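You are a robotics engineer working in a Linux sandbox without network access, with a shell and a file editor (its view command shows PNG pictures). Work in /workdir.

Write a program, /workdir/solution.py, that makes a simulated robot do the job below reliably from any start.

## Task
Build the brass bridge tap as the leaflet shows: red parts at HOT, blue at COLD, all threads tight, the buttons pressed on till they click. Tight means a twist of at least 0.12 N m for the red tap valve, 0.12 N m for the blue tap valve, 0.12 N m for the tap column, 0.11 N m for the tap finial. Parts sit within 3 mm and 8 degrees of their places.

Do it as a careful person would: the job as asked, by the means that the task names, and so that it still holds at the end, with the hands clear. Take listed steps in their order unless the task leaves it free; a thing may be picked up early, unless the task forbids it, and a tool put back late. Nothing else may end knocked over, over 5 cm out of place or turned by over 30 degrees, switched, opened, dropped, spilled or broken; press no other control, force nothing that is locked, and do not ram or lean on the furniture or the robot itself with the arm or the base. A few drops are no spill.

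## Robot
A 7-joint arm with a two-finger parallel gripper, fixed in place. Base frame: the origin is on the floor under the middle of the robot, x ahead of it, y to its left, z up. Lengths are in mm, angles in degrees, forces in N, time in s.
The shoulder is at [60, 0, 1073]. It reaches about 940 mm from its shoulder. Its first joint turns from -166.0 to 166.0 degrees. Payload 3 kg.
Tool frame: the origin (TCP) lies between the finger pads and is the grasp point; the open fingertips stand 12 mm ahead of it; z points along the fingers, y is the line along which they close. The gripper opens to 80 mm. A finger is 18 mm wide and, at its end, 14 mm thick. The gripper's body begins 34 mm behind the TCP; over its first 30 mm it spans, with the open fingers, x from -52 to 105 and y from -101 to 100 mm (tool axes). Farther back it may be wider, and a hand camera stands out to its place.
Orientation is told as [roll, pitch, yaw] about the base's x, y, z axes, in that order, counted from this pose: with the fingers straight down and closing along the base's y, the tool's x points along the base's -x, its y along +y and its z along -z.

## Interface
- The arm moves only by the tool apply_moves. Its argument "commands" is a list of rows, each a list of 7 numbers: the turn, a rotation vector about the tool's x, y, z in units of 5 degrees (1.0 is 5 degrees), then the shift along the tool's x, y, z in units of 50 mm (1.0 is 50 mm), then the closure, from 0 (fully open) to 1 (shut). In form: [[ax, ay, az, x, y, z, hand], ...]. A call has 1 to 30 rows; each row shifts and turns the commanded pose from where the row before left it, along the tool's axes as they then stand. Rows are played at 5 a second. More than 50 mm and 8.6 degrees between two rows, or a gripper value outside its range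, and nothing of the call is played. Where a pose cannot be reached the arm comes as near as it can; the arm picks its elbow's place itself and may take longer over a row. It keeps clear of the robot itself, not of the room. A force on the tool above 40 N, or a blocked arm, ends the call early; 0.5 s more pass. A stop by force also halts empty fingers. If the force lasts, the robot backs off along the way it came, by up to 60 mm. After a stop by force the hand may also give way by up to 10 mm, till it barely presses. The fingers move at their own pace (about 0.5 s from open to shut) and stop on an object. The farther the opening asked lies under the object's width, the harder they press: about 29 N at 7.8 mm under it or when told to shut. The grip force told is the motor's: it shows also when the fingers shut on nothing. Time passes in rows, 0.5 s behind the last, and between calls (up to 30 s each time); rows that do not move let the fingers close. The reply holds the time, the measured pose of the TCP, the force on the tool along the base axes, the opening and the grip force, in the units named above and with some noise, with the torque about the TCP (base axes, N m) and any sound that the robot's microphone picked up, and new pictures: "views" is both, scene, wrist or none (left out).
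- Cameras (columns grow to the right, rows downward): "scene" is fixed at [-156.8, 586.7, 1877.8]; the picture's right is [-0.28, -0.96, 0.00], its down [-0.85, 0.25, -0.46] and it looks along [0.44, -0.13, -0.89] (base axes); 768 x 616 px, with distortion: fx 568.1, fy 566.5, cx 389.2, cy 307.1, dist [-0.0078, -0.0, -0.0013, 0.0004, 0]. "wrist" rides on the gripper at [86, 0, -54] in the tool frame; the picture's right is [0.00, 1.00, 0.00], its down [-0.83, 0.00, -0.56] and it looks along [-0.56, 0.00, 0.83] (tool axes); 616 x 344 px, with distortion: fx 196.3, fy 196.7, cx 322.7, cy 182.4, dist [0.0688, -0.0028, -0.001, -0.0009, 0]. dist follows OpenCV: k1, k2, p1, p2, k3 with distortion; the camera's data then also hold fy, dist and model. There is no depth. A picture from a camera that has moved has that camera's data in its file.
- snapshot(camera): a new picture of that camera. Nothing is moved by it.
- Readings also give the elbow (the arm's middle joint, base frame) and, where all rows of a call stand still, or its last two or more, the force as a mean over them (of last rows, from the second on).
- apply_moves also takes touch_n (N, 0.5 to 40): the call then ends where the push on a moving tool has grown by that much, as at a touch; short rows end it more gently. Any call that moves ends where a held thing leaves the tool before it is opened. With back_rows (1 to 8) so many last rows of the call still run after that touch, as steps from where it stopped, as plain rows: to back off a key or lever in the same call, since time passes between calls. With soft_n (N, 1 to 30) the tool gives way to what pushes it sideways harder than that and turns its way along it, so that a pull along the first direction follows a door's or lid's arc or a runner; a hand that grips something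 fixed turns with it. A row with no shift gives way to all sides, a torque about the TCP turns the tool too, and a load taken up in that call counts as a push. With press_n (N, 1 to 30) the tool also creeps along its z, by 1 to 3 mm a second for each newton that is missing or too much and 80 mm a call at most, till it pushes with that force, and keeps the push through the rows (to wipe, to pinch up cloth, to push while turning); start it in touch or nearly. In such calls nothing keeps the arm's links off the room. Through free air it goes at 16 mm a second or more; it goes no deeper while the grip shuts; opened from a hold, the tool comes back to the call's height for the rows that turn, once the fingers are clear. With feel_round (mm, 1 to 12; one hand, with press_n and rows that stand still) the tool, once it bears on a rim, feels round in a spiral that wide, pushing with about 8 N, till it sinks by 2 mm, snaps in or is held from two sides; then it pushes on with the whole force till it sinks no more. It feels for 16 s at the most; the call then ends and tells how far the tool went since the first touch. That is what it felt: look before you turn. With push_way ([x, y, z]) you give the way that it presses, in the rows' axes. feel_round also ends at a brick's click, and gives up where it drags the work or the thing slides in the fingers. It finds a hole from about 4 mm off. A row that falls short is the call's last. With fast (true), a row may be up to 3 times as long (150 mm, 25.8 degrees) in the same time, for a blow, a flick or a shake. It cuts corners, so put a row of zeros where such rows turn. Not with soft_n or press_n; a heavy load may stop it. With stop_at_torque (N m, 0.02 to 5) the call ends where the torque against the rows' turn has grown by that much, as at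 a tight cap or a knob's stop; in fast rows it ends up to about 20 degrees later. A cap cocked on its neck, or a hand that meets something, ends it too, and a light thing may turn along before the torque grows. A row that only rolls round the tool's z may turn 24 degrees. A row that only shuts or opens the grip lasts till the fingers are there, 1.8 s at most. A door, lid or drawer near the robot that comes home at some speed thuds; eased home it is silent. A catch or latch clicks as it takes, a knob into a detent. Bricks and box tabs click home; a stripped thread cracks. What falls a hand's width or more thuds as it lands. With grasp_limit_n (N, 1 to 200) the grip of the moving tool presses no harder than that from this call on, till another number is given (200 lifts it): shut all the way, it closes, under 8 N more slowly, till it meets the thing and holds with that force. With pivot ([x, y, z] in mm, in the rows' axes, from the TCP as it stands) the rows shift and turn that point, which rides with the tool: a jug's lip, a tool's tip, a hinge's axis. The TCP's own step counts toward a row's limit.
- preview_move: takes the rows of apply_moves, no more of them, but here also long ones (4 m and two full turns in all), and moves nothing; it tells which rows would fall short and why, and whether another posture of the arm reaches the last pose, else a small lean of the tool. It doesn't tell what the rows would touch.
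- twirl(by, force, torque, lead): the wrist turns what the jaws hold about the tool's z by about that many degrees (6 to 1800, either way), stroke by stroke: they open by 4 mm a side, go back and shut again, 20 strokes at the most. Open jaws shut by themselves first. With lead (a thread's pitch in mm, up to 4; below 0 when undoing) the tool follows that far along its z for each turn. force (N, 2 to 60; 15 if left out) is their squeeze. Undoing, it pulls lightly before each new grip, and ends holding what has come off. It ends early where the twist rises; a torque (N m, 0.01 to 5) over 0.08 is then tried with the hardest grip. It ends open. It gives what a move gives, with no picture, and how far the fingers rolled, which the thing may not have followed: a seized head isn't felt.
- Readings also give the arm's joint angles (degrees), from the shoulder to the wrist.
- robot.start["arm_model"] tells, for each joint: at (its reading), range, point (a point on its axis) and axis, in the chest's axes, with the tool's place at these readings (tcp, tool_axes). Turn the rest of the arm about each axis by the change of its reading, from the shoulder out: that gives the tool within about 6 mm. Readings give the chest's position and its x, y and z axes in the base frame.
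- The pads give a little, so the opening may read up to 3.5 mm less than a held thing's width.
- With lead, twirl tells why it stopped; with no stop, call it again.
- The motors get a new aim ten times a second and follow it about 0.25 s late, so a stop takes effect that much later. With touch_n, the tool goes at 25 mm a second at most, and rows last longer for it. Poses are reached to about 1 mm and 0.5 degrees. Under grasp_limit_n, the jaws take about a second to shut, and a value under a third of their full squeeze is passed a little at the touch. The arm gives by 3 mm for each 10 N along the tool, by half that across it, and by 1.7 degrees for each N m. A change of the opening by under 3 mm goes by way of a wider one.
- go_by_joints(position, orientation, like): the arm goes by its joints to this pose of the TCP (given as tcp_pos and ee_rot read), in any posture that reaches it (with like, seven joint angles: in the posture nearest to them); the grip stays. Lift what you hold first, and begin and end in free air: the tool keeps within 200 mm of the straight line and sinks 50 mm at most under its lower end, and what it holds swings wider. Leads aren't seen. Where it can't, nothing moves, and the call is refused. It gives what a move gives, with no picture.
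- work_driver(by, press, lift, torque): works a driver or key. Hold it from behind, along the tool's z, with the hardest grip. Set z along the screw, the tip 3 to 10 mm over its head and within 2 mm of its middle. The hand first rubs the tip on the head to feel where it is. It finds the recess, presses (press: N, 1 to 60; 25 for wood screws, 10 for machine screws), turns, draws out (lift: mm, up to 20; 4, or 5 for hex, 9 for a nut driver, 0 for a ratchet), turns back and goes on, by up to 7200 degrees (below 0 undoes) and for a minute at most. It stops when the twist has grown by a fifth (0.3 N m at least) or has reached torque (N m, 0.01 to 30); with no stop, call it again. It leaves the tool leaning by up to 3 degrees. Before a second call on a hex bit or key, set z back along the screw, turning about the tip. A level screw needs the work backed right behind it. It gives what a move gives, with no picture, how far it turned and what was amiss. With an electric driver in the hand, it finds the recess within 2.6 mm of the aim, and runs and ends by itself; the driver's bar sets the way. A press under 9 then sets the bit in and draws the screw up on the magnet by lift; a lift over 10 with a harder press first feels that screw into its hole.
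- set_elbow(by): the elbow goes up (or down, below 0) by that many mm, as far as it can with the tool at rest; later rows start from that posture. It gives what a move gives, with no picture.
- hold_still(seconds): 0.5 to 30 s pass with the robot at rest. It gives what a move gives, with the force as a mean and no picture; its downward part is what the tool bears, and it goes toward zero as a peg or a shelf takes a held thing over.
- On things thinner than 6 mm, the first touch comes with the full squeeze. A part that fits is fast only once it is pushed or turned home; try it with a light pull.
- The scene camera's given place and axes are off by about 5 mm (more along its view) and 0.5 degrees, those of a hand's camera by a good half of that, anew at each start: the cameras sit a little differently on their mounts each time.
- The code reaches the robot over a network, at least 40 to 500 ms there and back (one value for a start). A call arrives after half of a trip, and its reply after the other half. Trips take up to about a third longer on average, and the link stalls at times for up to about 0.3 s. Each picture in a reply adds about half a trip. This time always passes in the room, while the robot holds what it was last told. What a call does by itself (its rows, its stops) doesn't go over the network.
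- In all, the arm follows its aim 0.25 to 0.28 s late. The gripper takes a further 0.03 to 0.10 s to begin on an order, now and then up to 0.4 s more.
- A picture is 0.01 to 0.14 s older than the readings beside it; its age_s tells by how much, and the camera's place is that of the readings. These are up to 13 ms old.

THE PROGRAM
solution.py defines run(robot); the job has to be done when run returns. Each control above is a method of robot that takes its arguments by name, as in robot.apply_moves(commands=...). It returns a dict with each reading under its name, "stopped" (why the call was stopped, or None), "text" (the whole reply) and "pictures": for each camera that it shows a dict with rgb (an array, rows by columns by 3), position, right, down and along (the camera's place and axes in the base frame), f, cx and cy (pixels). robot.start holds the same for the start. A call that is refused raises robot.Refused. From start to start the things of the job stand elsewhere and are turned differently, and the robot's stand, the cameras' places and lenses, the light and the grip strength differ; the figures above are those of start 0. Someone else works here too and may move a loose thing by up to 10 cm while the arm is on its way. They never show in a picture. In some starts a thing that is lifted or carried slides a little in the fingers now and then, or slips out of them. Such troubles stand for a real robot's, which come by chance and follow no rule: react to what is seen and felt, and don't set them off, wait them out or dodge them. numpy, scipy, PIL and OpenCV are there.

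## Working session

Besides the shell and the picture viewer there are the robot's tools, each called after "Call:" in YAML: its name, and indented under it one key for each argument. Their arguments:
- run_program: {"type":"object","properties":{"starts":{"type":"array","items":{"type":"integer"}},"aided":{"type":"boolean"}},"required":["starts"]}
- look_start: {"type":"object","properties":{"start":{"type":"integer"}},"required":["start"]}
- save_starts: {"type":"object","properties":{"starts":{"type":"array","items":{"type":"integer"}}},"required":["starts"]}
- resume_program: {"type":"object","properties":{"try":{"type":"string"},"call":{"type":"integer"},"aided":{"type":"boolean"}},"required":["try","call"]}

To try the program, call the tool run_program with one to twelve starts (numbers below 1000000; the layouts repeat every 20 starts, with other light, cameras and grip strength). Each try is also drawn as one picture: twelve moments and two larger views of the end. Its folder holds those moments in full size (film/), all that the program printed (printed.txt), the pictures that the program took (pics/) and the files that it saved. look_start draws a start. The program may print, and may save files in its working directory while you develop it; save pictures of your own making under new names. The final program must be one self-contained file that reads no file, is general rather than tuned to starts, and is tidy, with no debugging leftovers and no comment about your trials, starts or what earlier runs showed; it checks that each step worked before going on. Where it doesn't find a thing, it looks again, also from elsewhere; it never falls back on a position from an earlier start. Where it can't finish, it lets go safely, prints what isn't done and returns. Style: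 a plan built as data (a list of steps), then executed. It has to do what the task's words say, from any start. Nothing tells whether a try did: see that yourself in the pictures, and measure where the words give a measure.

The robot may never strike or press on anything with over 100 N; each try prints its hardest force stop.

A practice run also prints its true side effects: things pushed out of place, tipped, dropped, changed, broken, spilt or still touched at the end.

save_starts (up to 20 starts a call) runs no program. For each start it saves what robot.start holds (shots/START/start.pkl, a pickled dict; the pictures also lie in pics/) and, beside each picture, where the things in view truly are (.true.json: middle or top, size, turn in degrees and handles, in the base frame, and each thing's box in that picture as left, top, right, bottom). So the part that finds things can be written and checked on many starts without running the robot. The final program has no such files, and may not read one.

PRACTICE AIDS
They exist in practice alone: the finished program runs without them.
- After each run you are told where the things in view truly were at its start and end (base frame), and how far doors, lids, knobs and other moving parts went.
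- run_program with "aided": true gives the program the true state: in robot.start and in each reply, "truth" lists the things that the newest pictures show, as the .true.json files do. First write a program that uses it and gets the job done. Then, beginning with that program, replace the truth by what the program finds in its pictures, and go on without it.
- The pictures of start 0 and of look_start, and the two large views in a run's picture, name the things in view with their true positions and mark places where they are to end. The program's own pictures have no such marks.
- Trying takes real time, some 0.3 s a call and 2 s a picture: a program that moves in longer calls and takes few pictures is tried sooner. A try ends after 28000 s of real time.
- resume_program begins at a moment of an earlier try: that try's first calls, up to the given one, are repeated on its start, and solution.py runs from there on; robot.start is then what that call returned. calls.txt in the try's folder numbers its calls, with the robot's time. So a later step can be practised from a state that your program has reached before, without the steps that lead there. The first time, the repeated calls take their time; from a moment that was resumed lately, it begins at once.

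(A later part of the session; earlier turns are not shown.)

```bash
cd /workdir && cat src/f_world.py src/g_arm.py
```

```text
# ---------------------------------------------------------------- what is on the table

class World:
    """The tap as far as it is built, the scenery round it, and the parts that lie loose."""

    def __init__(self, body):
        self.body = body
        self.tap = [body]
        self.scenery = []
        self.loose = []
        self.bare_spots = np.empty((0, 3))
        self.usual_match = 0.0

    @property
    def floor(self):
        return self.body.pose.p[2]

    @property
    def things(self):
        return self.tap + self.scenery + self.loose

    def one(self, kind):
        return next(thing for thing in self.things if thing.kind is kind)

    def move_tap(self, pose):
        before = self.body.pose.inverse()
        for thing in self.tap[1:]:
            thing.pose = pose @ (before @ thing.pose)
        self.body.pose = pose

    def support(self, points, inset=0.0):
        """Heights of the level surfaces under points, not counting a rim of this width."""
        sizes = {BODY: BASE_SIZE, BOARD: BOARD_SIZE, BLOCK: BLOCK_SIZE}
        heights = np.zeros(np.shape(points)[:-1])
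        for thing in [self.body, *self.scenery]:
            if thing.kind in sizes:
                length, width, height = sizes[thing.kind]
                x, y, _ = thing.pose.to_local(points).T
                heights = np.maximum(heights, height * (outside(x, y, length, width) < -inset))
        return self.floor + heights

    def can_rest(self, thing):
        """Whether a part can stay as it is: on something, in nothing, and with its middle borne."""
        points = thing.surface[::2]
        if (points[:, 2] - self.support(points, 2.5)).min() < -2.5:
            return False
        touching = points[:, 2] < self.support(points, -1.5) + 1.8
        for other in self.things:
            if other.kind not in (BOARD, BLOCK) and other.near(thing.centre, thing.shape.radius):
                touching |= cKDTree(other.surface).query(points, distance_upper_bound=3)[0] < 3
        ways = circle(12).T
        return touching.any() and ((points[touching] - thing.centre)[:, :2] @ ways).max(0).min() > -1.5

    def missing(self):
        """The kinds of which some part is neither fitted nor known to lie somewhere."""
        return [kind for kind in PARTS if sum(thing.kind is kind for thing in self.things) < kind.count]

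    def explain(self, views, things):
        for view in views:
            view.forget()
            for thing in things:
                view.explain(thing, 7 if thing.kind is LEAFLET else 2.5)

    def find_scenery(self, views, robot_place):
        self.explain(views, self.tap)
        pose = spot_leaflet(views, Grid(self.body.pose.p, 520, 4.0), self.floor, robot_place)[1]
        self.scenery = [Thing(LEAFLET, pose)]
        fit_edges(self.scenery, views, SLIDE_AND_SPIN, (6, 4, 3, 2), self.tap)
        self.explain(views, self.tap + self.scenery)
        for kind, size in ((BOARD, BOARD_SIZE), (BLOCK, BLOCK_SIZE)):
            board = Thing(kind, spot_board(views, Grid(self.body.pose.p, 650, 3.0), self.floor, size)[1])
            fit_edges([board], views, SLIDE_AND_SPIN, (4, 3, 2), self.things)
            self.scenery.append(board)

    def find_peg(self, views):
        """The peg is at one of two corners of its board: under the spout, or else where it shows."""
        pegs = [Thing(PEG, self.one(BOARD).pose @ Pose(PEG_PLACE * (side, side, 1))) for side in (-1, 1)]

        def likelihood(peg):
            covered = any(part.kind is SPOUT and np.linalg.norm(part.pose.p - peg.pose.p) < 15 for part in self.loose)
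            return 1.0 if covered else fit_edges([peg], Witnesses(views, peg.centre).views, SLIDE, (2, 1.5, 1.5))
        self.scenery.append(max(pegs, key=likelihood))

    def find_bare_spots(self, views):
        """Places that show plain wood, well within the spread of the things and off the block's holes."""
        grid = Grid(self.body.pose.p, 650, 5.0)
        layers, _ = grid.mosaic(views, self.floor, lambda view: view.evidence[[WOOD]] / 100)
        rows, columns = np.nonzero(ndimage.minimum_filter(layers[0], 3)[::3, ::3] > 0.2)
        spots = np.insert(grid.place(3 * rows, 3 * columns), 2, self.floor, axis=1)
        certain = [thing for thing in self.things if thing.kind not in (SEAT, SEAL)]
        sides = ConvexHull(np.vstack([thing.pose.to_world(thing.shape.hull)[:, :2] for thing in certain])).equations
        x, y, _ = self.one(BLOCK).pose.to_local(spots).T
        off_holes = (np.abs(x) < 12) | (outside(x, y, *BLOCK_SIZE[:2]) > 0)
        spots = spots[off_holes & ((spots[:, :2] @ sides[:, :2].T + sides[:, 2]).max(1) < -30)]
        self.bare_spots = np.column_stack([spots[:, :2], self.support(spots)])

    def find_parts(self, views, place, reach):
        """Replaces what is believed of the loose parts round a place by what the views show."""
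        def in_review(point):
            return np.linalg.norm((point - place)[:2]) < reach and sum(view.shows(point) for view in views) > 1
        doubted = [thing for thing in self.loose if in_review(thing.centre)]
        self.loose = [thing for thing in self.loose if thing not in doubted]
        self.explain(views, self.things)
        candidates = [(thing, Witnesses(views, thing.centre)) for thing in doubted]
        wanted = [kind for kind in PARTS if sum(thing.kind is kind for thing in self.tap) < kind.count]
        for colour, seed in spot_colours(views, Grid(place, reach + 90, 3.0), self.floor):
            witnesses = Witnesses(views, seed)
            if np.linalg.norm((seed - place)[:2]) < reach + 80 and witnesses.on_wood() > 0.5:
                candidates += [(Thing(kind, witnesses.climb(kind.shape, pose, self.floor)[1]), witnesses)
                               for kind in wanted if colour in kind.colours
                               for score, pose in guesses(kind, witnesses, self.floor, 2) if score > 0]
        while candidates:
            scores = [witnesses.area(thing) for thing, witnesses in candidates]
            if max(scores) < 40:
                break
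            thing, witnesses = candidates.pop(int(np.argmax(scores)))
            surplus = thing.kind not in self.missing()
            if witnesses.agreement(thing) > (0.6 if surplus else 0.2):
                thing.match = self.settle(thing, views)
                if thing.match > (0.3 if surplus else 0.12):
                    self.loose.append(thing)
                    for view in views:
                        view.explain(thing, 2.5)

    def settle(self, thing, views):
        """Chooses among the ways in which a part may stand or lie there; tells how its edges then match."""
        kind, floor = thing.kind, self.floor
        witnesses = Witnesses(views, thing.pose.at(kind.anchor))
        options = [(witnesses.climb(kind.shape, pose, floor, spread=0.8)[1], FREE)
                   for pose in [thing.pose] + [pose for _, pose in guesses(kind, witnesses, floor, 3)]]
        if kind is not SPOUT:
            freedoms = SLIDE_AND_SPIN if kind.period else SLIDE
            supports = set(self.support(thing.centre + 5 * vec((1, 1, 0), (1, -1, 0), (-1, 1, 0), (-1, -1, 0))))
            for support, flip in itertools.product(supports, (0,) if kind.flips or kind.steady < 20 else (0, 180)):
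                R = rot_z(thing.pose.yaw) @ turn(vec(1, 0, 0), flip)
                standing = Pose((*thing.centre[:2], support + kind.shape.high[2] * (flip > 0)), R)
                options.append((witnesses.climb(kind.shape, standing, floor, freedoms=freedoms)[1], freedoms))
        near = [other for other in self.things if other.near(thing.centre, 150)]
        choices, matches, merits = witnesses.rate(kind, options, near)
        for i, (choice, (_, freedoms)) in enumerate(zip(choices, options)):
            if kind.flips and choice.pose.tilt > 90:
                choice.pose = choice.pose.turned(turn(choice.pose.R[:, 0], 180), choice.centre)
            if freedoms is not FREE:
                merits[i] += 0.12
            elif kind is not SPOUT and not self.can_rest(choice):
                merits[i] -= 0.4 if choice.pose.tilt < 65 else 0.15
        thing.pose = choices[merits.argmax()].pose
        return matches[merits.argmax()]

    def tap_agreement(self, views):
        """How well the bridge's brass shows where it is believed to be, and its area in view."""
        pose = self.body.pose
        net, whole = Witnesses(views, self.body.centre, spread=80).areas(BRIDGE, [pose.p], [pose.R])
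        return net[0] / max(whole[0], 1), whole[0]

    def track_tap(self, views, others=()):
        """Fits the tap anew from where it was believed to be; tells whether it is there."""
        before = self.body.pose
        witnesses = Witnesses(views, self.body.centre, spread=80)
        for climb in (False, True):
            body = Thing(BODY, witnesses.climb(BRIDGE, before, -np.inf, 1.5, 9, SLIDE_AND_SPIN)[1] if climb else before)
            self.move_tap(body.pose)
            match = fit_edges([body], views, SLIDE_AND_SPIN, (4, 3, 3, 2, 2, 1.5, 1.5), [*self.tap[1:], *others])
            self.move_tap(body.pose)
            if match > 0.45 * self.usual_match and self.tap_agreement(views)[0] > 0.42:
                return True
        self.move_tap(before)
        return False
# ---------------------------------------------------------------- the arm

DOWNWARD = np.diag([-1.0, 1.0, -1.0])
OPEN_WIDE = 80.0
STRETCHED_ELBOW = 28.0
CAMERA_PLACE = vec(86, 0, -54)


def tool_axes(yaw, lean=0.0):
    """Fingers down, turned by yaw; a positive lean swings them away from the camera's side."""
    return rot_z(yaw) @ turn(vec(0, 1, 0), -lean) @ DOWNWARD


class Kinematics:
    """The arm's joints as robot.start describes them, for judging poses before going there."""

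    def __init__(self, start):
        model = start["arm_model"]
        chest = Pose(start["chest position"], np.array(start["chest axes"]).T)
        self.rest = np.array(model["at"], float)
        self.limits = np.array(model["range"], float)
        self.points = chest.to_world(model["point"])
        self.axes = unit(np.array(model["axis"]) @ chest.R.T)
        self.tool = chest @ Pose(model["tcp"], np.array(model["tool_axes"]).T)
        self.shoulder = self.points[0]

    def bearing(self, point):
        return heading(point - self.shoulder)

    def distance(self, point):
        return np.linalg.norm((point - self.shoulder)[..., :2], axis=-1)

    def facing(self, point, twist, outward=0.0, lean=0.0):
        """Tool axes over a point: twisted from the outward direction, and tipped to point outward."""
        bearing = self.bearing(point)
        return turn(np.cross(level(bearing), UP), outward) @ tool_axes(bearing + twist, lean)

    def leans_and_twists(self, poses):
        """Splits tool poses into leans (rotation vectors) and the wrist's twists from outward."""
        axes = np.array([pose.R for pose in poses])
        leans = unit(np.cross(-UP, axes[:, :, 2])) * np.radians(angle_between(axes[:, :, 2], -UP))[:, None]
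        yaws = heading(-Rotation.from_rotvec(-leans).apply(axes[:, :, 0]))
        return leans, wrap(yaws - self.bearing(np.array([pose.p for pose in poses])) - 45) + 45

    def between(self, a, b, shares):
        """Poses on the straight way from a to b, with the wrist kept off its end stop."""
        (lean_a, lean_b), (twist_a, twist_b) = self.leans_and_twists([a, b])
        shares = np.asarray(shares, float)[:, None]
        yaws = self.bearing(a.p) + twist_a + shares * (wrap(self.bearing(b.p) - self.bearing(a.p)) + twist_b - twist_a)
        axes = Rotation.from_rotvec(lean_a + (lean_b - lean_a) * shares).as_matrix() @ turns(yaws * UP) @ DOWNWARD
        return [Pose(p, R) for p, R in zip(a.p + (b.p - a.p) * shares, axes)]

    def span(self, a, b):
        """Length in mm and turn in degrees of the way from a to b."""
        poses = self.between(a, b, np.linspace(0, 1, 5))
        return np.linalg.norm(b.p - a.p), sum(p.angle_to(q) for p, q in zip(poses[:-1], poses[1:]))

    def forward(self, joints):
        R = np.tile(np.eye(3), (len(joints), 1, 1))
        shift = np.zeros((len(joints), 3))
        points, axes = [], []
        for point, axis, angles in zip(self.points, self.axes, (joints - self.rest).T):
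            points.append(R @ point + shift)
            axes.append(R @ axis)
            R = R @ Rotation.from_rotvec(angles[:, None] * axis, degrees=True).as_matrix()
            shift = points[-1] - R @ point
        return R @ self.tool.p + shift, R @ self.tool.R, np.stack(points, 1), np.stack(axes, 1)

    def solve(self, poses):
        """Spare travel in degrees of the tightest joint (elbow up), and the joints' places."""
        want_p, want_R = np.array([p.p for p in poses]), np.array([p.R for p in poses])
        joints = np.tile(vec(0, 15, 0, 95, 0, 70, 0), (len(poses), 1))
        joints[:, 0], joints[:, 6] = self.bearing(want_p), -self.leans_and_twists(poses)[1]
        moving = [0, 1, 3, 4, 5, 6]
        for _ in range(22):
            p, R, points, axes = self.forward(joints)
            twist = Rotation.from_matrix(want_R @ R.transpose(0, 2, 1)).as_rotvec()
            error = np.hstack([want_p - p, twist * 300])
            jacobian = np.dstack([np.cross(axes, p[:, None] - points), axes * 300])[:, moving]
            normal = jacobian @ jacobian.transpose(0, 2, 1) + 100 * np.eye(6)
            step = np.degrees(np.linalg.solve(normal, jacobian @ error[..., None]))[..., 0]
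            joints[:, moving] += step / np.maximum(np.abs(step).max(1, keepdims=True) / 20, 1)
            joints[:, 3] = np.maximum(joints[:, 3], STRETCHED_ELBOW)
        spare = np.minimum(joints - self.limits[:, 0], self.limits[:, 1] - joints)
        spare[:, 3] = np.minimum(spare[:, 3], joints[:, 3] - STRETCHED_ELBOW)
        spare[:, 5] = np.minimum(spare[:, 5], joints[:, 5])
        return np.where(np.linalg.norm(error, axis=1) < 2, spare.min(1), -1.0), points


class Arm:
    """Moves the tool along poses and keeps the newest readings."""

    def __init__(self, robot):
        self.robot = robot
        self.kinematics = Kinematics(robot.start)
        self.camera = Camera()
        self._take(robot.start)
        self.width = OPEN_WIDE

    def _take(self, reply):
        self.reply = reply
        turned = Rotation.from_euler("xyz", reply["ee_rot"], degrees=True).as_matrix()
        self.pose = Pose(reply["tcp_pos"], turned @ DOWNWARD)
        self.opening = reply["gripper_width"]
        self.stopped = reply["stopped"] or ""

    def call(self, name, **arguments):
        self._take(getattr(self.robot, name)(**arguments))

    def play(self, poses, rest=0, **options):
        """Sends one row a pose and then resting rows; tells whether all of them were played."""
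        closure = float(np.clip(1 - self.width / OPEN_WIDE, 0, 1))
        rows = []
        for before, after in zip([self.pose, *poses], poses):
            step = before.inverse() @ after
            spin = Rotation.from_matrix(step.R).as_rotvec(degrees=True)
            rows.append(np.round([*spin / 5, *step.p / 50, closure], 6).tolist())
        rows += [[0.0] * 6 + [closure]] * rest
        for first in range(0, len(rows), 30):
            self.call("apply_moves", commands=rows[first:first + 30], **options)
            if self.stopped or "out of reach" in self.reply["text"]:
                return False
        return True

    def go(self, *waypoints, pace=42.0, rest=0, **options):
        """Goes through the waypoints at pace mm a row at most, easing out of and into rest."""
        path = [self.pose, *waypoints]
        legs = [self.kinematics.span(a, b) for a, b in zip(path[:-1], path[1:])]
        marks = np.cumsum([0] + [max(length / pace, angle / 7.0, 1e-6) for length, angle in legs])
        eased = marks[-1] > 1.5
        strides = np.ones(int(np.ceil(marks[-1] + eased)))
        strides[[0, -1]] = 0.5
        stations = np.interp(np.cumsum(strides) / strides.sum() * marks[-1], marks, np.arange(len(path)))
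        legs = np.minimum(stations.astype(int), len(waypoints) - 1)
        poses = [self.kinematics.between(path[leg], path[leg + 1], [station - leg])[0]
                 for leg, station in zip(legs, stations)]
        return self.play(poses, rest, **options)

    def settle(self, goal, within=0.4, tries=3):
        """Corrects what the joints' friction has left of a move."""
        for _ in range(tries):
            if np.linalg.norm((goal.p - self.pose.p) * (1, 1, 0.4)) < within and self.pose.angle_to(goal) < 0.5:
                return
            self.go(goal, pace=5, rest=1)

    def grip(self, width, **options):
        self.width = width
        self.play([], rest=2, **options)

    def look(self):
        return View(self.robot.snapshot(camera="wrist")["pictures"]["wrist"], self.camera, self.pose, self.opening)

    def overview(self):
        return View(self.robot.snapshot(camera="scene")["pictures"]["scene"], Camera())
```

```bash
cd /workdir && cat src/h_plan.py src/i_hand.py
```

```text
# ---------------------------------------------------------------- keeping clear

FINGERTIP = 12.3


def box_points(xs, ys, zs, spacing):
    """Points on the faces of a box that is given by its range along each axis."""
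    ticks = [np.linspace(low, high, int(np.ceil((high - low) / spacing)) + 1) for low, high in (xs, ys, zs)]
    points = np.array(list(itertools.product(*ticks)))
    return points[np.any((points == points.min(0)) | (points == points.max(0)), axis=1)]


def finger_points(inner, outer):
    """The room that the fingers take while their gap changes between two widths."""
    points = box_points((0, 4), (0, 6), (0, 8), 1) * (4.75, 1 / 6, -5.8) + (-9.5, 0, FINGERTIP)
    thickness = np.clip(10 - 0.55 * points[:, 2], 14.5, 28)
    points[:, 1] = inner / 2 + points[:, 1] * ((outer - inner) / 2 + thickness)
    return np.vstack([points, points * (1, -1, 1)])


HAND_POINTS = np.vstack([box_points((-31, 31), (-101, 101), (-108, -34), 13),
                         box_points((-53, -31), (-26, 26), (-104, -42), 13),
                         box_points((31, 70), (-18, 18), (-110, -72), 13),
                         box_points((70, 105), (-18, 18), (-95, -48), 13),
                         box_points((-50, 50), (-50, 50), (-240, -108), 25)])
HAND_REACH = 108.0


class Relief:
    """The heights of things as seen from above, each widened by a margin on demand."""

    def __init__(self, things, floor, middle):
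        self.grid = Grid(middle, 720, 1.5)
        self.heights = np.full((self.grid.count, self.grid.count), floor, np.float32)
        for thing in things:
            points = thing.surface.astype(np.float32)
            np.maximum.at(self.heights, self.grid.index(points), points[:, 2])
        self.widened = {}

    def widen(self, margin):
        if margin not in self.widened:
            size = 2 * round(margin / self.grid.cell) + 1
            brush = cv2.getStructuringElement(cv2.MORPH_ELLIPSE if 3 < size < 20 else cv2.MORPH_RECT, (size, size))
            self.widened[margin] = cv2.dilate(self.heights, brush)
        return self.widened[margin]

    def under(self, points, margin):
        return self.widen(margin)[self.grid.index(points)]

    def room(self, points, height=None):
        """Level distances from points to the nearest thing over a height, or else to any step."""
        closed = self.widen(3)
        plain = self.widen(4.5) - closed < 2 if height is None else closed <= height
        distances = cv2.distanceTransform(plain.astype(np.uint8), cv2.DIST_L2, 5)
        return distances[self.grid.index(points)] * self.grid.cell + 3

    def clearance(self, poses, points, margin):
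        """For each pose, the least height over the relief of some points that ride with it."""
        points = points.astype(np.float32)
        gaps = [np.zeros(0)]
        for first in range(0, len(poses), 200):
            batch = poses[first:first + 200]
            placed = (points @ np.array([pose.R.T for pose in batch], np.float32)
                      + np.array([pose.p for pose in batch], np.float32)[:, None])
            gaps.append((placed[..., 2] - self.under(placed, margin)).min(1))
        return np.concatenate(gaps)


# ---------------------------------------------------------------- planning

@dataclass
class Grasp:
    """The tool's pose in a part's frame, the width held, and the opening to come down with."""
    tool: Pose
    width: float
    opening: float
    cost: float = 0.0


def cheapest_first(options, costs):
    return [options[i] for i in np.argsort(costs, kind="stable")]


def grip_axes(grip, pitches):
    """Tool axes in the part's frame for closing on a grip; at pitch 0 they point down its axis."""
    frame = swing(UP, grip.end - grip.start)
    leaning = [tool_axes(-90, pitch) for pitch in pitches]
    return [spun @ R for spun in (frame @ rot_z(angle) for angle in grip.flats or range(0, 360, 15)) for R in leaning]


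def fits_in_hand(points, width, opening):
    """Whether a part, given in the tool's frame, stays off the palm and lets the pads close."""
    x, y, z = points.T
    on_palm = (z < -31.5) & (x > -56) & (x < 34) | (z < -45)
    in_the_way = (np.abs(x) < 8) & (z < FINGERTIP) & (np.abs(y) > width / 2 + 2) & (np.abs(y) < opening / 2 + 30)
    return not (on_palm | in_the_way).any()


def righting(kind, held, width):
    """How best to set down a part that has this pose in the tool's frame.

    Gives a cost, the tool's direction that then points down, and the TCP's height over the table.
    """
    top = held.R @ kind.rest[2]
    if kind.flips and top[2] > 0:
        top = -top
    angles = np.radians(np.arange(-80, 81, 4))
    downs = np.vstack([-top, np.stack([np.sin(angles), 0 * angles, np.cos(angles)], axis=1)])
    corners = vec((31, 101, -34), (-53, 26, -42), (105, 18, -48), (-31, 101, -34), (-50, 50, -108))
    tips = vec((9.5, width / 2 + 21, FINGERTIP), (-9.5, width / 2 + 21, FINGERTIP))
    sideways = np.column_stack([downs[:, 0], np.abs(downs[:, 1]), downs[:, 2]])
    hand = np.maximum((sideways @ corners.T).max(1) + 6, (sideways @ tips.T).max(1) + 1.5)
    part = (downs @ held.to_world(kind.shape.hull).T).max(1)
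    drop, tilt = np.maximum(hand - part, 0), angle_between(-downs, top)
    costs = (np.where(tilt < kind.steady, 12 * (tilt / kind.steady) ** 2, 30 + tilt / 3)
             + np.where(drop < kind.steady / 6, 1.5 * drop, 500) + (angle_between(downs, UP) / 35) ** 2)
    best = costs.argmin()
    return costs[best], downs[best], max(hand[best], part[best])


class Planner:
    """Finds tool poses that the arm can reach and that keep it clear of what is on the table."""

    def __init__(self, kinematics, world):
        self.kinematics, self.world = kinematics, world

    def relief(self, without=(), extra=()):
        things = [thing for thing in self.world.things if thing not in without] + list(extra)
        return Relief(things, self.world.floor, self.world.body.pose.p)

    def reachable(self, poses, relief):
        """Which poses the arm reaches with travel to spare and its forearm over the relief."""
        spare, joints = self.kinematics.solve(poses)
        forearm = np.linspace(joints[:, 3], joints[:, 5], 7, axis=1)
        return (spare > 5) & ((forearm[..., 2] - relief.under(forearm, 50)).min(1) > 70)

    def first_reachable(self, options, poses_of, relief):
        """The first of some options all of whose poses are reachable, or None."""
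        for first in range(0, len(options), 40):
            batch = options[first:first + 40]
            fine = self.reachable([pose for option in batch for pose in poses_of(option)], relief)
            fine = fine.reshape(len(batch), -1).all(1)
            if fine.any():
                return batch[fine.argmax()]
        return None

    def efforts(self, start, goals):
        """About how many seconds it takes to get from a pose to each of some others."""
        leans, twists = self.kinematics.leans_and_twists([start, *goals])
        angles = np.hypot(twists - twists[0], np.degrees(np.linalg.norm(leans - leans[0], axis=1)))
        return np.maximum(angles[1:] / 35, [np.linalg.norm(goal.p - start.p) / 200 for goal in goals])

    def route(self, start, goal, opening, held=None):
        """Poses from straight over the start to straight over the goal that pass above everything."""
        length, angle = self.kinematics.span(start, goal)
        rows = max(length / 42, angle / 7)
        shares = np.linspace(0, 1, int(3 * rows) + 2)
        poses = self.kinematics.between(start, goal, shares)
        for pose in poses[1:-1]:
            pose.p += level(self.kinematics.bearing(pose.p)) * max(0, 310 - self.kinematics.distance(pose.p))
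        points = np.vstack([HAND_POINTS, finger_points(opening, opening)] + ([held.surface[::7]] if held else []))
        lift = np.maximum(16 - self.relief().clearance(poses, points, 13), 0)
        apart = np.maximum(np.abs(shares[:, None] - shares) * rows - 0.6, 0)
        lift = np.maximum((lift - 35 * apart).max(1), 0)
        return [pose.moved(height * UP) for pose, height in zip(poses, lift)]

    def vantage(self, place, distance, near, unlike=()):
        """A handy pose from which the hand camera sees a place, and from another side than before."""
        relief = self.relief()
        axes = [near.R] + [self.kinematics.facing(place, twist, outward)
                           for twist in range(-90, 200, 30) for outward in (0, 20, 40)]
        rays = unit(vec((-0.45, 0, 1), (-0.45, 0.55, 1), (-0.45, -0.55, 1), (-0.1, 0, 1), (-0.8, 0, 1)))
        poses, costs = [], []
        for R, ray, stretch in itertools.product(axes, rays, (1, 1.3, 1.7)):
            sight = R @ ray
            if sight[2] < -0.6:
                line = place - sight * np.arange(35, stretch * distance, 8)[:, None]
                hidden = np.any(line[:, 2] < relief.under(line, 7))
                alike = sum(max(0, 42 - angle_between(sight, place - pose.to_world(CAMERA_PLACE))) for pose in unlike)
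                poses.append(Pose(place - sight * stretch * distance - R @ CAMERA_PLACE, R))
                costs.append(8 * hidden + alike / 4 + 12 * (stretch - 1))
        poses = cheapest_first(poses, costs + self.efforts(near, poses))
        return self.first_reachable(self.in_free_air(poses, relief), lambda pose: [pose], relief)

    def in_free_air(self, poses, relief):
        points = np.vstack([HAND_POINTS, finger_points(OPEN_WIDE, OPEN_WIDE)])
        return list(itertools.compress(poses, relief.clearance(poses, points, 13) > 18))

    def clear_grasps(self, thing, grip, tools, relief, most_lift):
        """Grasps from tool poses in a part's frame, each raised till it touches nothing else."""
        up = thing.pose.R[2]
        tools = [tool for tool in tools if up @ tool.axis < -0.35 and abs(up @ tool.R[:, 1]) < 0.6]
        poses = [thing.pose @ tool for tool in tools]
        palm = relief.clearance(poses, HAND_POINTS, 7) - 4
        grasps = []
        for play, margin, cost in ((14, 4.5, 0), (9, 3, 3), (5, 1.5, 10)):
            opening = max(grip.width, grip.clear_width) + play
            fingers = relief.clearance(poses, finger_points(grip.width + 2 * margin, opening), margin) - 1.5
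            lifts = np.maximum(-np.minimum(palm, fingers), 0)
            for i in np.flatnonzero(lifts < most_lift):
                tool = tools[i].moved(lifts[i] * up)
                covered = grip.covered(tool)
                if covered > 3 and fits_in_hand(tool.to_local(thing.shape.points[::5]), grip.width, opening):
                    grasps.append(Grasp(tool, grip.width, opening, cost + 1.5 * max(8 - covered, 0)))
        return grasps

    def best_grasp(self, thing, grasps, near, relief):
        def poses(grasp):
            return [thing.pose @ grasp.tool, (thing.pose @ grasp.tool).moved(50 * UP)]
        efforts = self.efforts(near, [thing.pose @ grasp.tool for grasp in grasps])
        return self.first_reachable(cheapest_first(grasps, efforts + [grasp.cost for grasp in grasps]), poses, relief)

    def fitting_grasp(self, thing, near, relief, places=()):
        """A grasp by which a part can be fitted; places are poses that it must then be able to take."""
        kind, grip = thing.kind, thing.kind.grips[0]
        axes = [tool_axes(0), tool_axes(180)] if kind is SPOUT else grip_axes(grip, [0])
        grasps = self.clear_grasps(thing, grip, [Pose(kind.held_at, R) for R in axes], relief, 2.0)
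        for grasp in grasps:
            camera_faces_away = np.linalg.norm(grasp.tool.to_world(CAMERA_PLACE)[:2]) > 100
            grasp.cost += 12 * camera_faces_away
        if places:
            grasps = [grasp for grasp in grasps if self.reachable([place @ grasp.tool for place in places], relief).all()]
        return self.best_grasp(thing, grasps, near, relief)

    def shifting_grasp(self, thing, near, relief):
        """A grasp by which a part can be set down elsewhere, as nearly upright as may be."""
        best = None
        for aside in (0, 3.5, 7):
            grasps = [best] if best else []
            for rank, grip in enumerate(thing.kind.grips):
                tools = [Pose(grip.middle - R @ vec(x, 0, depth), R)
                         for R in grip_axes(grip, range(-180, 180, 8)) for x in {-aside, aside} for depth in (1, 6)]
                for grasp in self.clear_grasps(thing, grip, tools, relief, 16):
                    pose = thing.pose @ grasp.tool
                    grasp.cost += (righting(thing.kind, grasp.tool.inverse(), grip.width)[0] + rank + aside / 3
                                   + (angle_between(pose.axis, -UP) / 35) ** 2 + 25 * pose.R[2, 1] ** 2)
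                    grasps += [grasp] * int(grasp.cost < 400)
            best = self.best_grasp(thing, grasps, near, relief)
            if best and best.cost < 10:
                break
        return best

    def free_spots(self, kind, near, relief):
        """Bare places on the table within easy reach, the handiest first, with a cost for each."""
        spots, floor = self.world.bare_spots, self.world.floor
        distances = self.kinematics.distance(spots)
        room = relief.room(spots) * (np.abs(relief.under(spots, 3) - spots[:, 2]) < 1.5)
        costs = (np.linalg.norm(spots - near.p, axis=1) / 100 + np.maximum(np.abs(distances - 550) - 110, 0) / 8
                 + np.maximum(kind.shape.radius + 35 - room, 0) / 3
                 + np.maximum(HAND_REACH + 25 - relief.room(spots, floor + 50), 0) / 8)
        if kind.shape.high[2] > 50:
            for other in self.world.loose:
                costs += np.maximum(HAND_REACH + 25 - np.linalg.norm(spots - other.centre, axis=1), 0) / 15
        order = [i for i in np.argsort(costs) if room[i] > min(kind.shape.radius, 30) + 12][:40]
        return spots[order], costs[order]

    def putting_pose(self, held, width, near, reserved):
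        """Where the tool sets the held part down on a free spot, away from things yet to come."""
        relief = self.relief(extra=reserved)
        _, down, height = righting(held.kind, held.pose, width)
        tipped = swing(DOWNWARD @ down, -UP) @ DOWNWARD
        poses, costs = [], []
        for spot, cost in zip(*self.free_spots(held.kind, near, relief)):
            for R in turns(np.outer(range(0, 360, 20), UP)) @ tipped:
                poses.append(Pose(spot - (R @ held.centre) * (1, 1, 0) + height * UP, R))
                costs.append(cost)
        poses = cheapest_first(poses, costs + self.efforts(near, poses))
        fine = ((relief.clearance(poses, HAND_POINTS, 7) > 4)
                & (relief.clearance(poses, finger_points(width, width + 12), 4.5) > 1))
        poses = [pose for pose in itertools.compress(poses, fine)
                 if np.abs(relief.under(pose.to_world(held.surface[::9]), 7) - pose.p[2] + height).max() < 1.5]
        return self.first_reachable(poses, lambda pose: [pose, pose.moved(50 * UP)], relief)
# ---------------------------------------------------------------- looking, picking and putting down

TABLE_REACH = 650.0
SWEEP_HEIGHT = 360.0
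# Arcs to look from: radius, the wrist's twist, its outward tip, and bearings from the tap's.
SWEEP = [(470, 0, -18, (-50, -25, 0, 25, 50)), (660, 175, 25, (-39, -13, 13, 39))]
WIDER_SWEEP = [(600, 175, 30, (-52, -26, 0, 26, 52)), (430, 0, -35, (-62, -37, -12, 12, 37, 62))]


class Setback(Exception):
    """Something did not work out, and is worth another try."""


class Hand:
    """Looks, picks up and puts down, keeping the world up to date as it does."""

    def __init__(self, arm, world):
        self.arm, self.world = arm, world
        self.planner = Planner(arm.kinematics, world)
        self.held = None
        self.held_width = 0.0
        self.lost_at = None

    def travel(self, goal, rest=0):
        """Goes to a pose over everything in the way, and feels its way down to it."""
        arm = self.arm
        route = self.planner.route(arm.pose, goal, max(arm.opening, arm.width), self.held)
        if route[0].p[2] > arm.pose.p[2] + 10:
            self.check(arm.go(route[0], pace=25))
        sinks = route[-1].p[2] > goal.p[2] + 12
        self.check(arm.go(*route[1:-1], route[-1] if sinks else goal, rest=0 if sinks else rest))
        if sinks:
            self.check(arm.go(goal, pace=10, rest=rest, touch_n=6))

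    def check(self, arrived=True):
        if self.held and ("left the tool" in self.arm.stopped or self.arm.opening < self.held_width - 6):
            name, self.held, self.lost_at = self.held.kind.name, None, self.arm.pose.p
            raise Setback(f"the {name} slipped out of the fingers")
        if not arrived:
            raise Setback(f"a move ended early: {self.arm.stopped or 'out of reach'}")

    def look_from(self, pose):
        if pose is None:
            raise Setback("there is no pose to look from")
        if not self.held:
            self.arm.width = OPEN_WIDE
        self.travel(pose, rest=1)
        return self.arm.look()

    def look_round(self, place, distance, near=None):
        """Two views of a place from different sides, the second one handy for a pose."""
        first = self.planner.vantage(place, distance, near or self.arm.pose)
        second = first and self.planner.vantage(place, distance, first, unlike=[first])
        if near and second:
            first, second = second, first
        return [self.look_from(first), self.look_from(second)]

    def sweep(self, arcs=SWEEP):
        """Pictures from high over the table, along arcs round the robot's stand."""
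        kinematics, views = self.arm.kinematics, []
        middle = vec(*kinematics.shoulder[:2], self.world.floor + SWEEP_HEIGHT)
        for radius, twist, outward, bearings in arcs:
            eyes = [middle + radius * level(kinematics.bearing(self.world.body.pose.p) + b) for b in bearings]
            axes = [kinematics.facing(eye, twist, outward) for eye in eyes]
            poses = [Pose(eye - R @ CAMERA_PLACE, R) for eye, R in zip(eyes, axes)]
            to_first, to_last = self.planner.efforts(self.arm.pose, [poses[0], poses[-1]])
            views += [self.look_from(pose) for pose in (poses if to_first < to_last else poses[::-1])]
        return views

    def find_tap(self):
        """Finds the tap again after it has been moved."""
        world = self.world
        for distance in (260, 340):
            views = self.look_round(world.body.pose.at(60), distance)
            if world.track_tap(views):
                return
            before = world.body.pose
            world.move_tap(face_labels(spot_body(views, Grid(before.p, 280, 4.0), world.floor)[1], views))
            if world.track_tap(views):
                return
            world.move_tap(before)
        raise Setback("the tap body is not to be seen")

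    def review(self, views, place, reach):
        """Brings the parts round a place up to date, after making sure of the tap."""
        agreement, area = self.world.tap_agreement(views)
        if area > 2000 and agreement < 0.3:
            self.find_tap()
        self.world.find_parts(views, place, reach)

    def inspect(self, thing, near=None):
        """Takes a close look at a loose part; gives what is now known of it, or None if it is gone."""
        for _ in range(3):
            place = thing.centre
            distance = 135 + 1.3 * thing.shape.radius
            self.review(self.look_round(place, distance, near), place, 50 + thing.shape.radius)
            alike = [other for other in self.world.loose if other.kind is thing.kind and other.near(place, 130)]
            if not alike:
                self.lost_at = place
                return None
            thing = min(alike, key=lambda other: np.linalg.norm(other.centre - place))
            if np.linalg.norm(thing.centre - place) < 30:
                break
        return thing

    def search(self, kind):
        """Looks for a part: round the place where one was lost, then all over the table."""
        world = self.world
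        if self.lost_at is not None:
            place, self.lost_at = vec(*self.lost_at[:2], world.floor + 10), None
            self.review(self.look_round(place, 270), place, 170)
        for arcs in (SWEEP, WIDER_SWEEP):
            if not any(thing.kind is kind for thing in world.loose):
                self.review(self.sweep(arcs), world.body.pose.p, TABLE_REACH)

    def measure_held(self, view):
        """Corrects the held part's pose by a picture: it may have slid down, and a long one swung."""
        shape, pose = self.held.shape, view.tool @ self.held.pose
        centre, hinge = pose.to_world(shape.centre), view.tool.R[:, 1]
        down = unit(hinge * hinge[2] - UP)
        sliding = np.r_[down, 0, 0, 0][:, None]
        swinging = np.column_stack([sliding, np.r_[np.radians(np.cross(hinge, centre - view.tool.at(4))), hinge]])
        witnesses = Witnesses([view], centre)
        options = [(pose.moved(drop * down), sliding) for drop in (0, 2.5, 5, 8)]
        options += [(pose, swinging), (witnesses.climb(shape, pose, -np.inf, freedoms=swinging)[1], swinging)]
        things, _, merits = witnesses.rate(self.held.kind, options if shape.radius > 28 else options[:4])
        merits[0] += 0.04
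        merits[4:] -= 0.15 if shape.radius < 50 else -0.05
        self.held.pose = view.tool.inverse() @ things[merits.argmax()].pose

    def close_on(self, thing, grasp):
        """Comes down on a part and grips it; gives its pose in the hand."""
        arm, pose = self.arm, thing.pose @ grasp.tool
        way_in = unit(pose.axis - UP)
        arm.width = grasp.opening
        self.travel(pose.moved(-way_in * 30))
        self.check(arm.go(pose.moved(-way_in * 8), pace=8, touch_n=4))
        if arm.go(pose, pace=4, touch_n=4):
            arm.settle(pose, within=0.8, tries=1)
        self.check(np.linalg.norm(arm.pose.p - pose.p) < 3)
        planned = grasp.tool.inverse()
        held = planned.moved(((arm.pose.inverse() @ thing.pose).p - planned.p) * (1, 0, 1))
        arm.grip(0)
        if not -4.5 < arm.opening - grasp.width < 3.5:
            found = arm.opening
            arm.grip(grasp.opening)
            raise Setback(f"the fingers closed to {found:.0f} mm on the {thing.kind.name}")
        return held

    def pick(self, thing, grasp):
        self.held = Thing(thing.kind, self.close_on(thing, grasp))
        self.held_width = self.arm.opening
        self.world.loose.remove(thing)
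        self.check(self.arm.go(self.arm.pose.moved(45 * UP), pace=12))

    def let_go(self, play=11.0):
        """Opens the fingers and draws them off."""
        arm = self.arm
        self.held = None
        arm.grip(min(arm.opening + play, OPEN_WIDE))
        arm.go(arm.pose.moved(unit(UP - arm.pose.axis) * 28), pace=10)

    def put_down(self, reserved):
        """Sets the held part on a free spot, as nearly upright as it can be."""
        arm = self.arm
        self.measure_held(arm.look())
        pose = self.planner.putting_pose(self.held, self.held_width, arm.pose, reserved)
        if pose is None:
            raise Setback(f"there is no free spot for the {self.held.kind.name}")
        self.travel(pose.moved(18 * UP))
        arm.go(pose.moved(-1.5 * UP), pace=2.5, touch_n=2.5)
        self.check()
        self.world.loose.append(Thing(self.held.kind, arm.pose @ self.held.pose))
        self.let_go()
```

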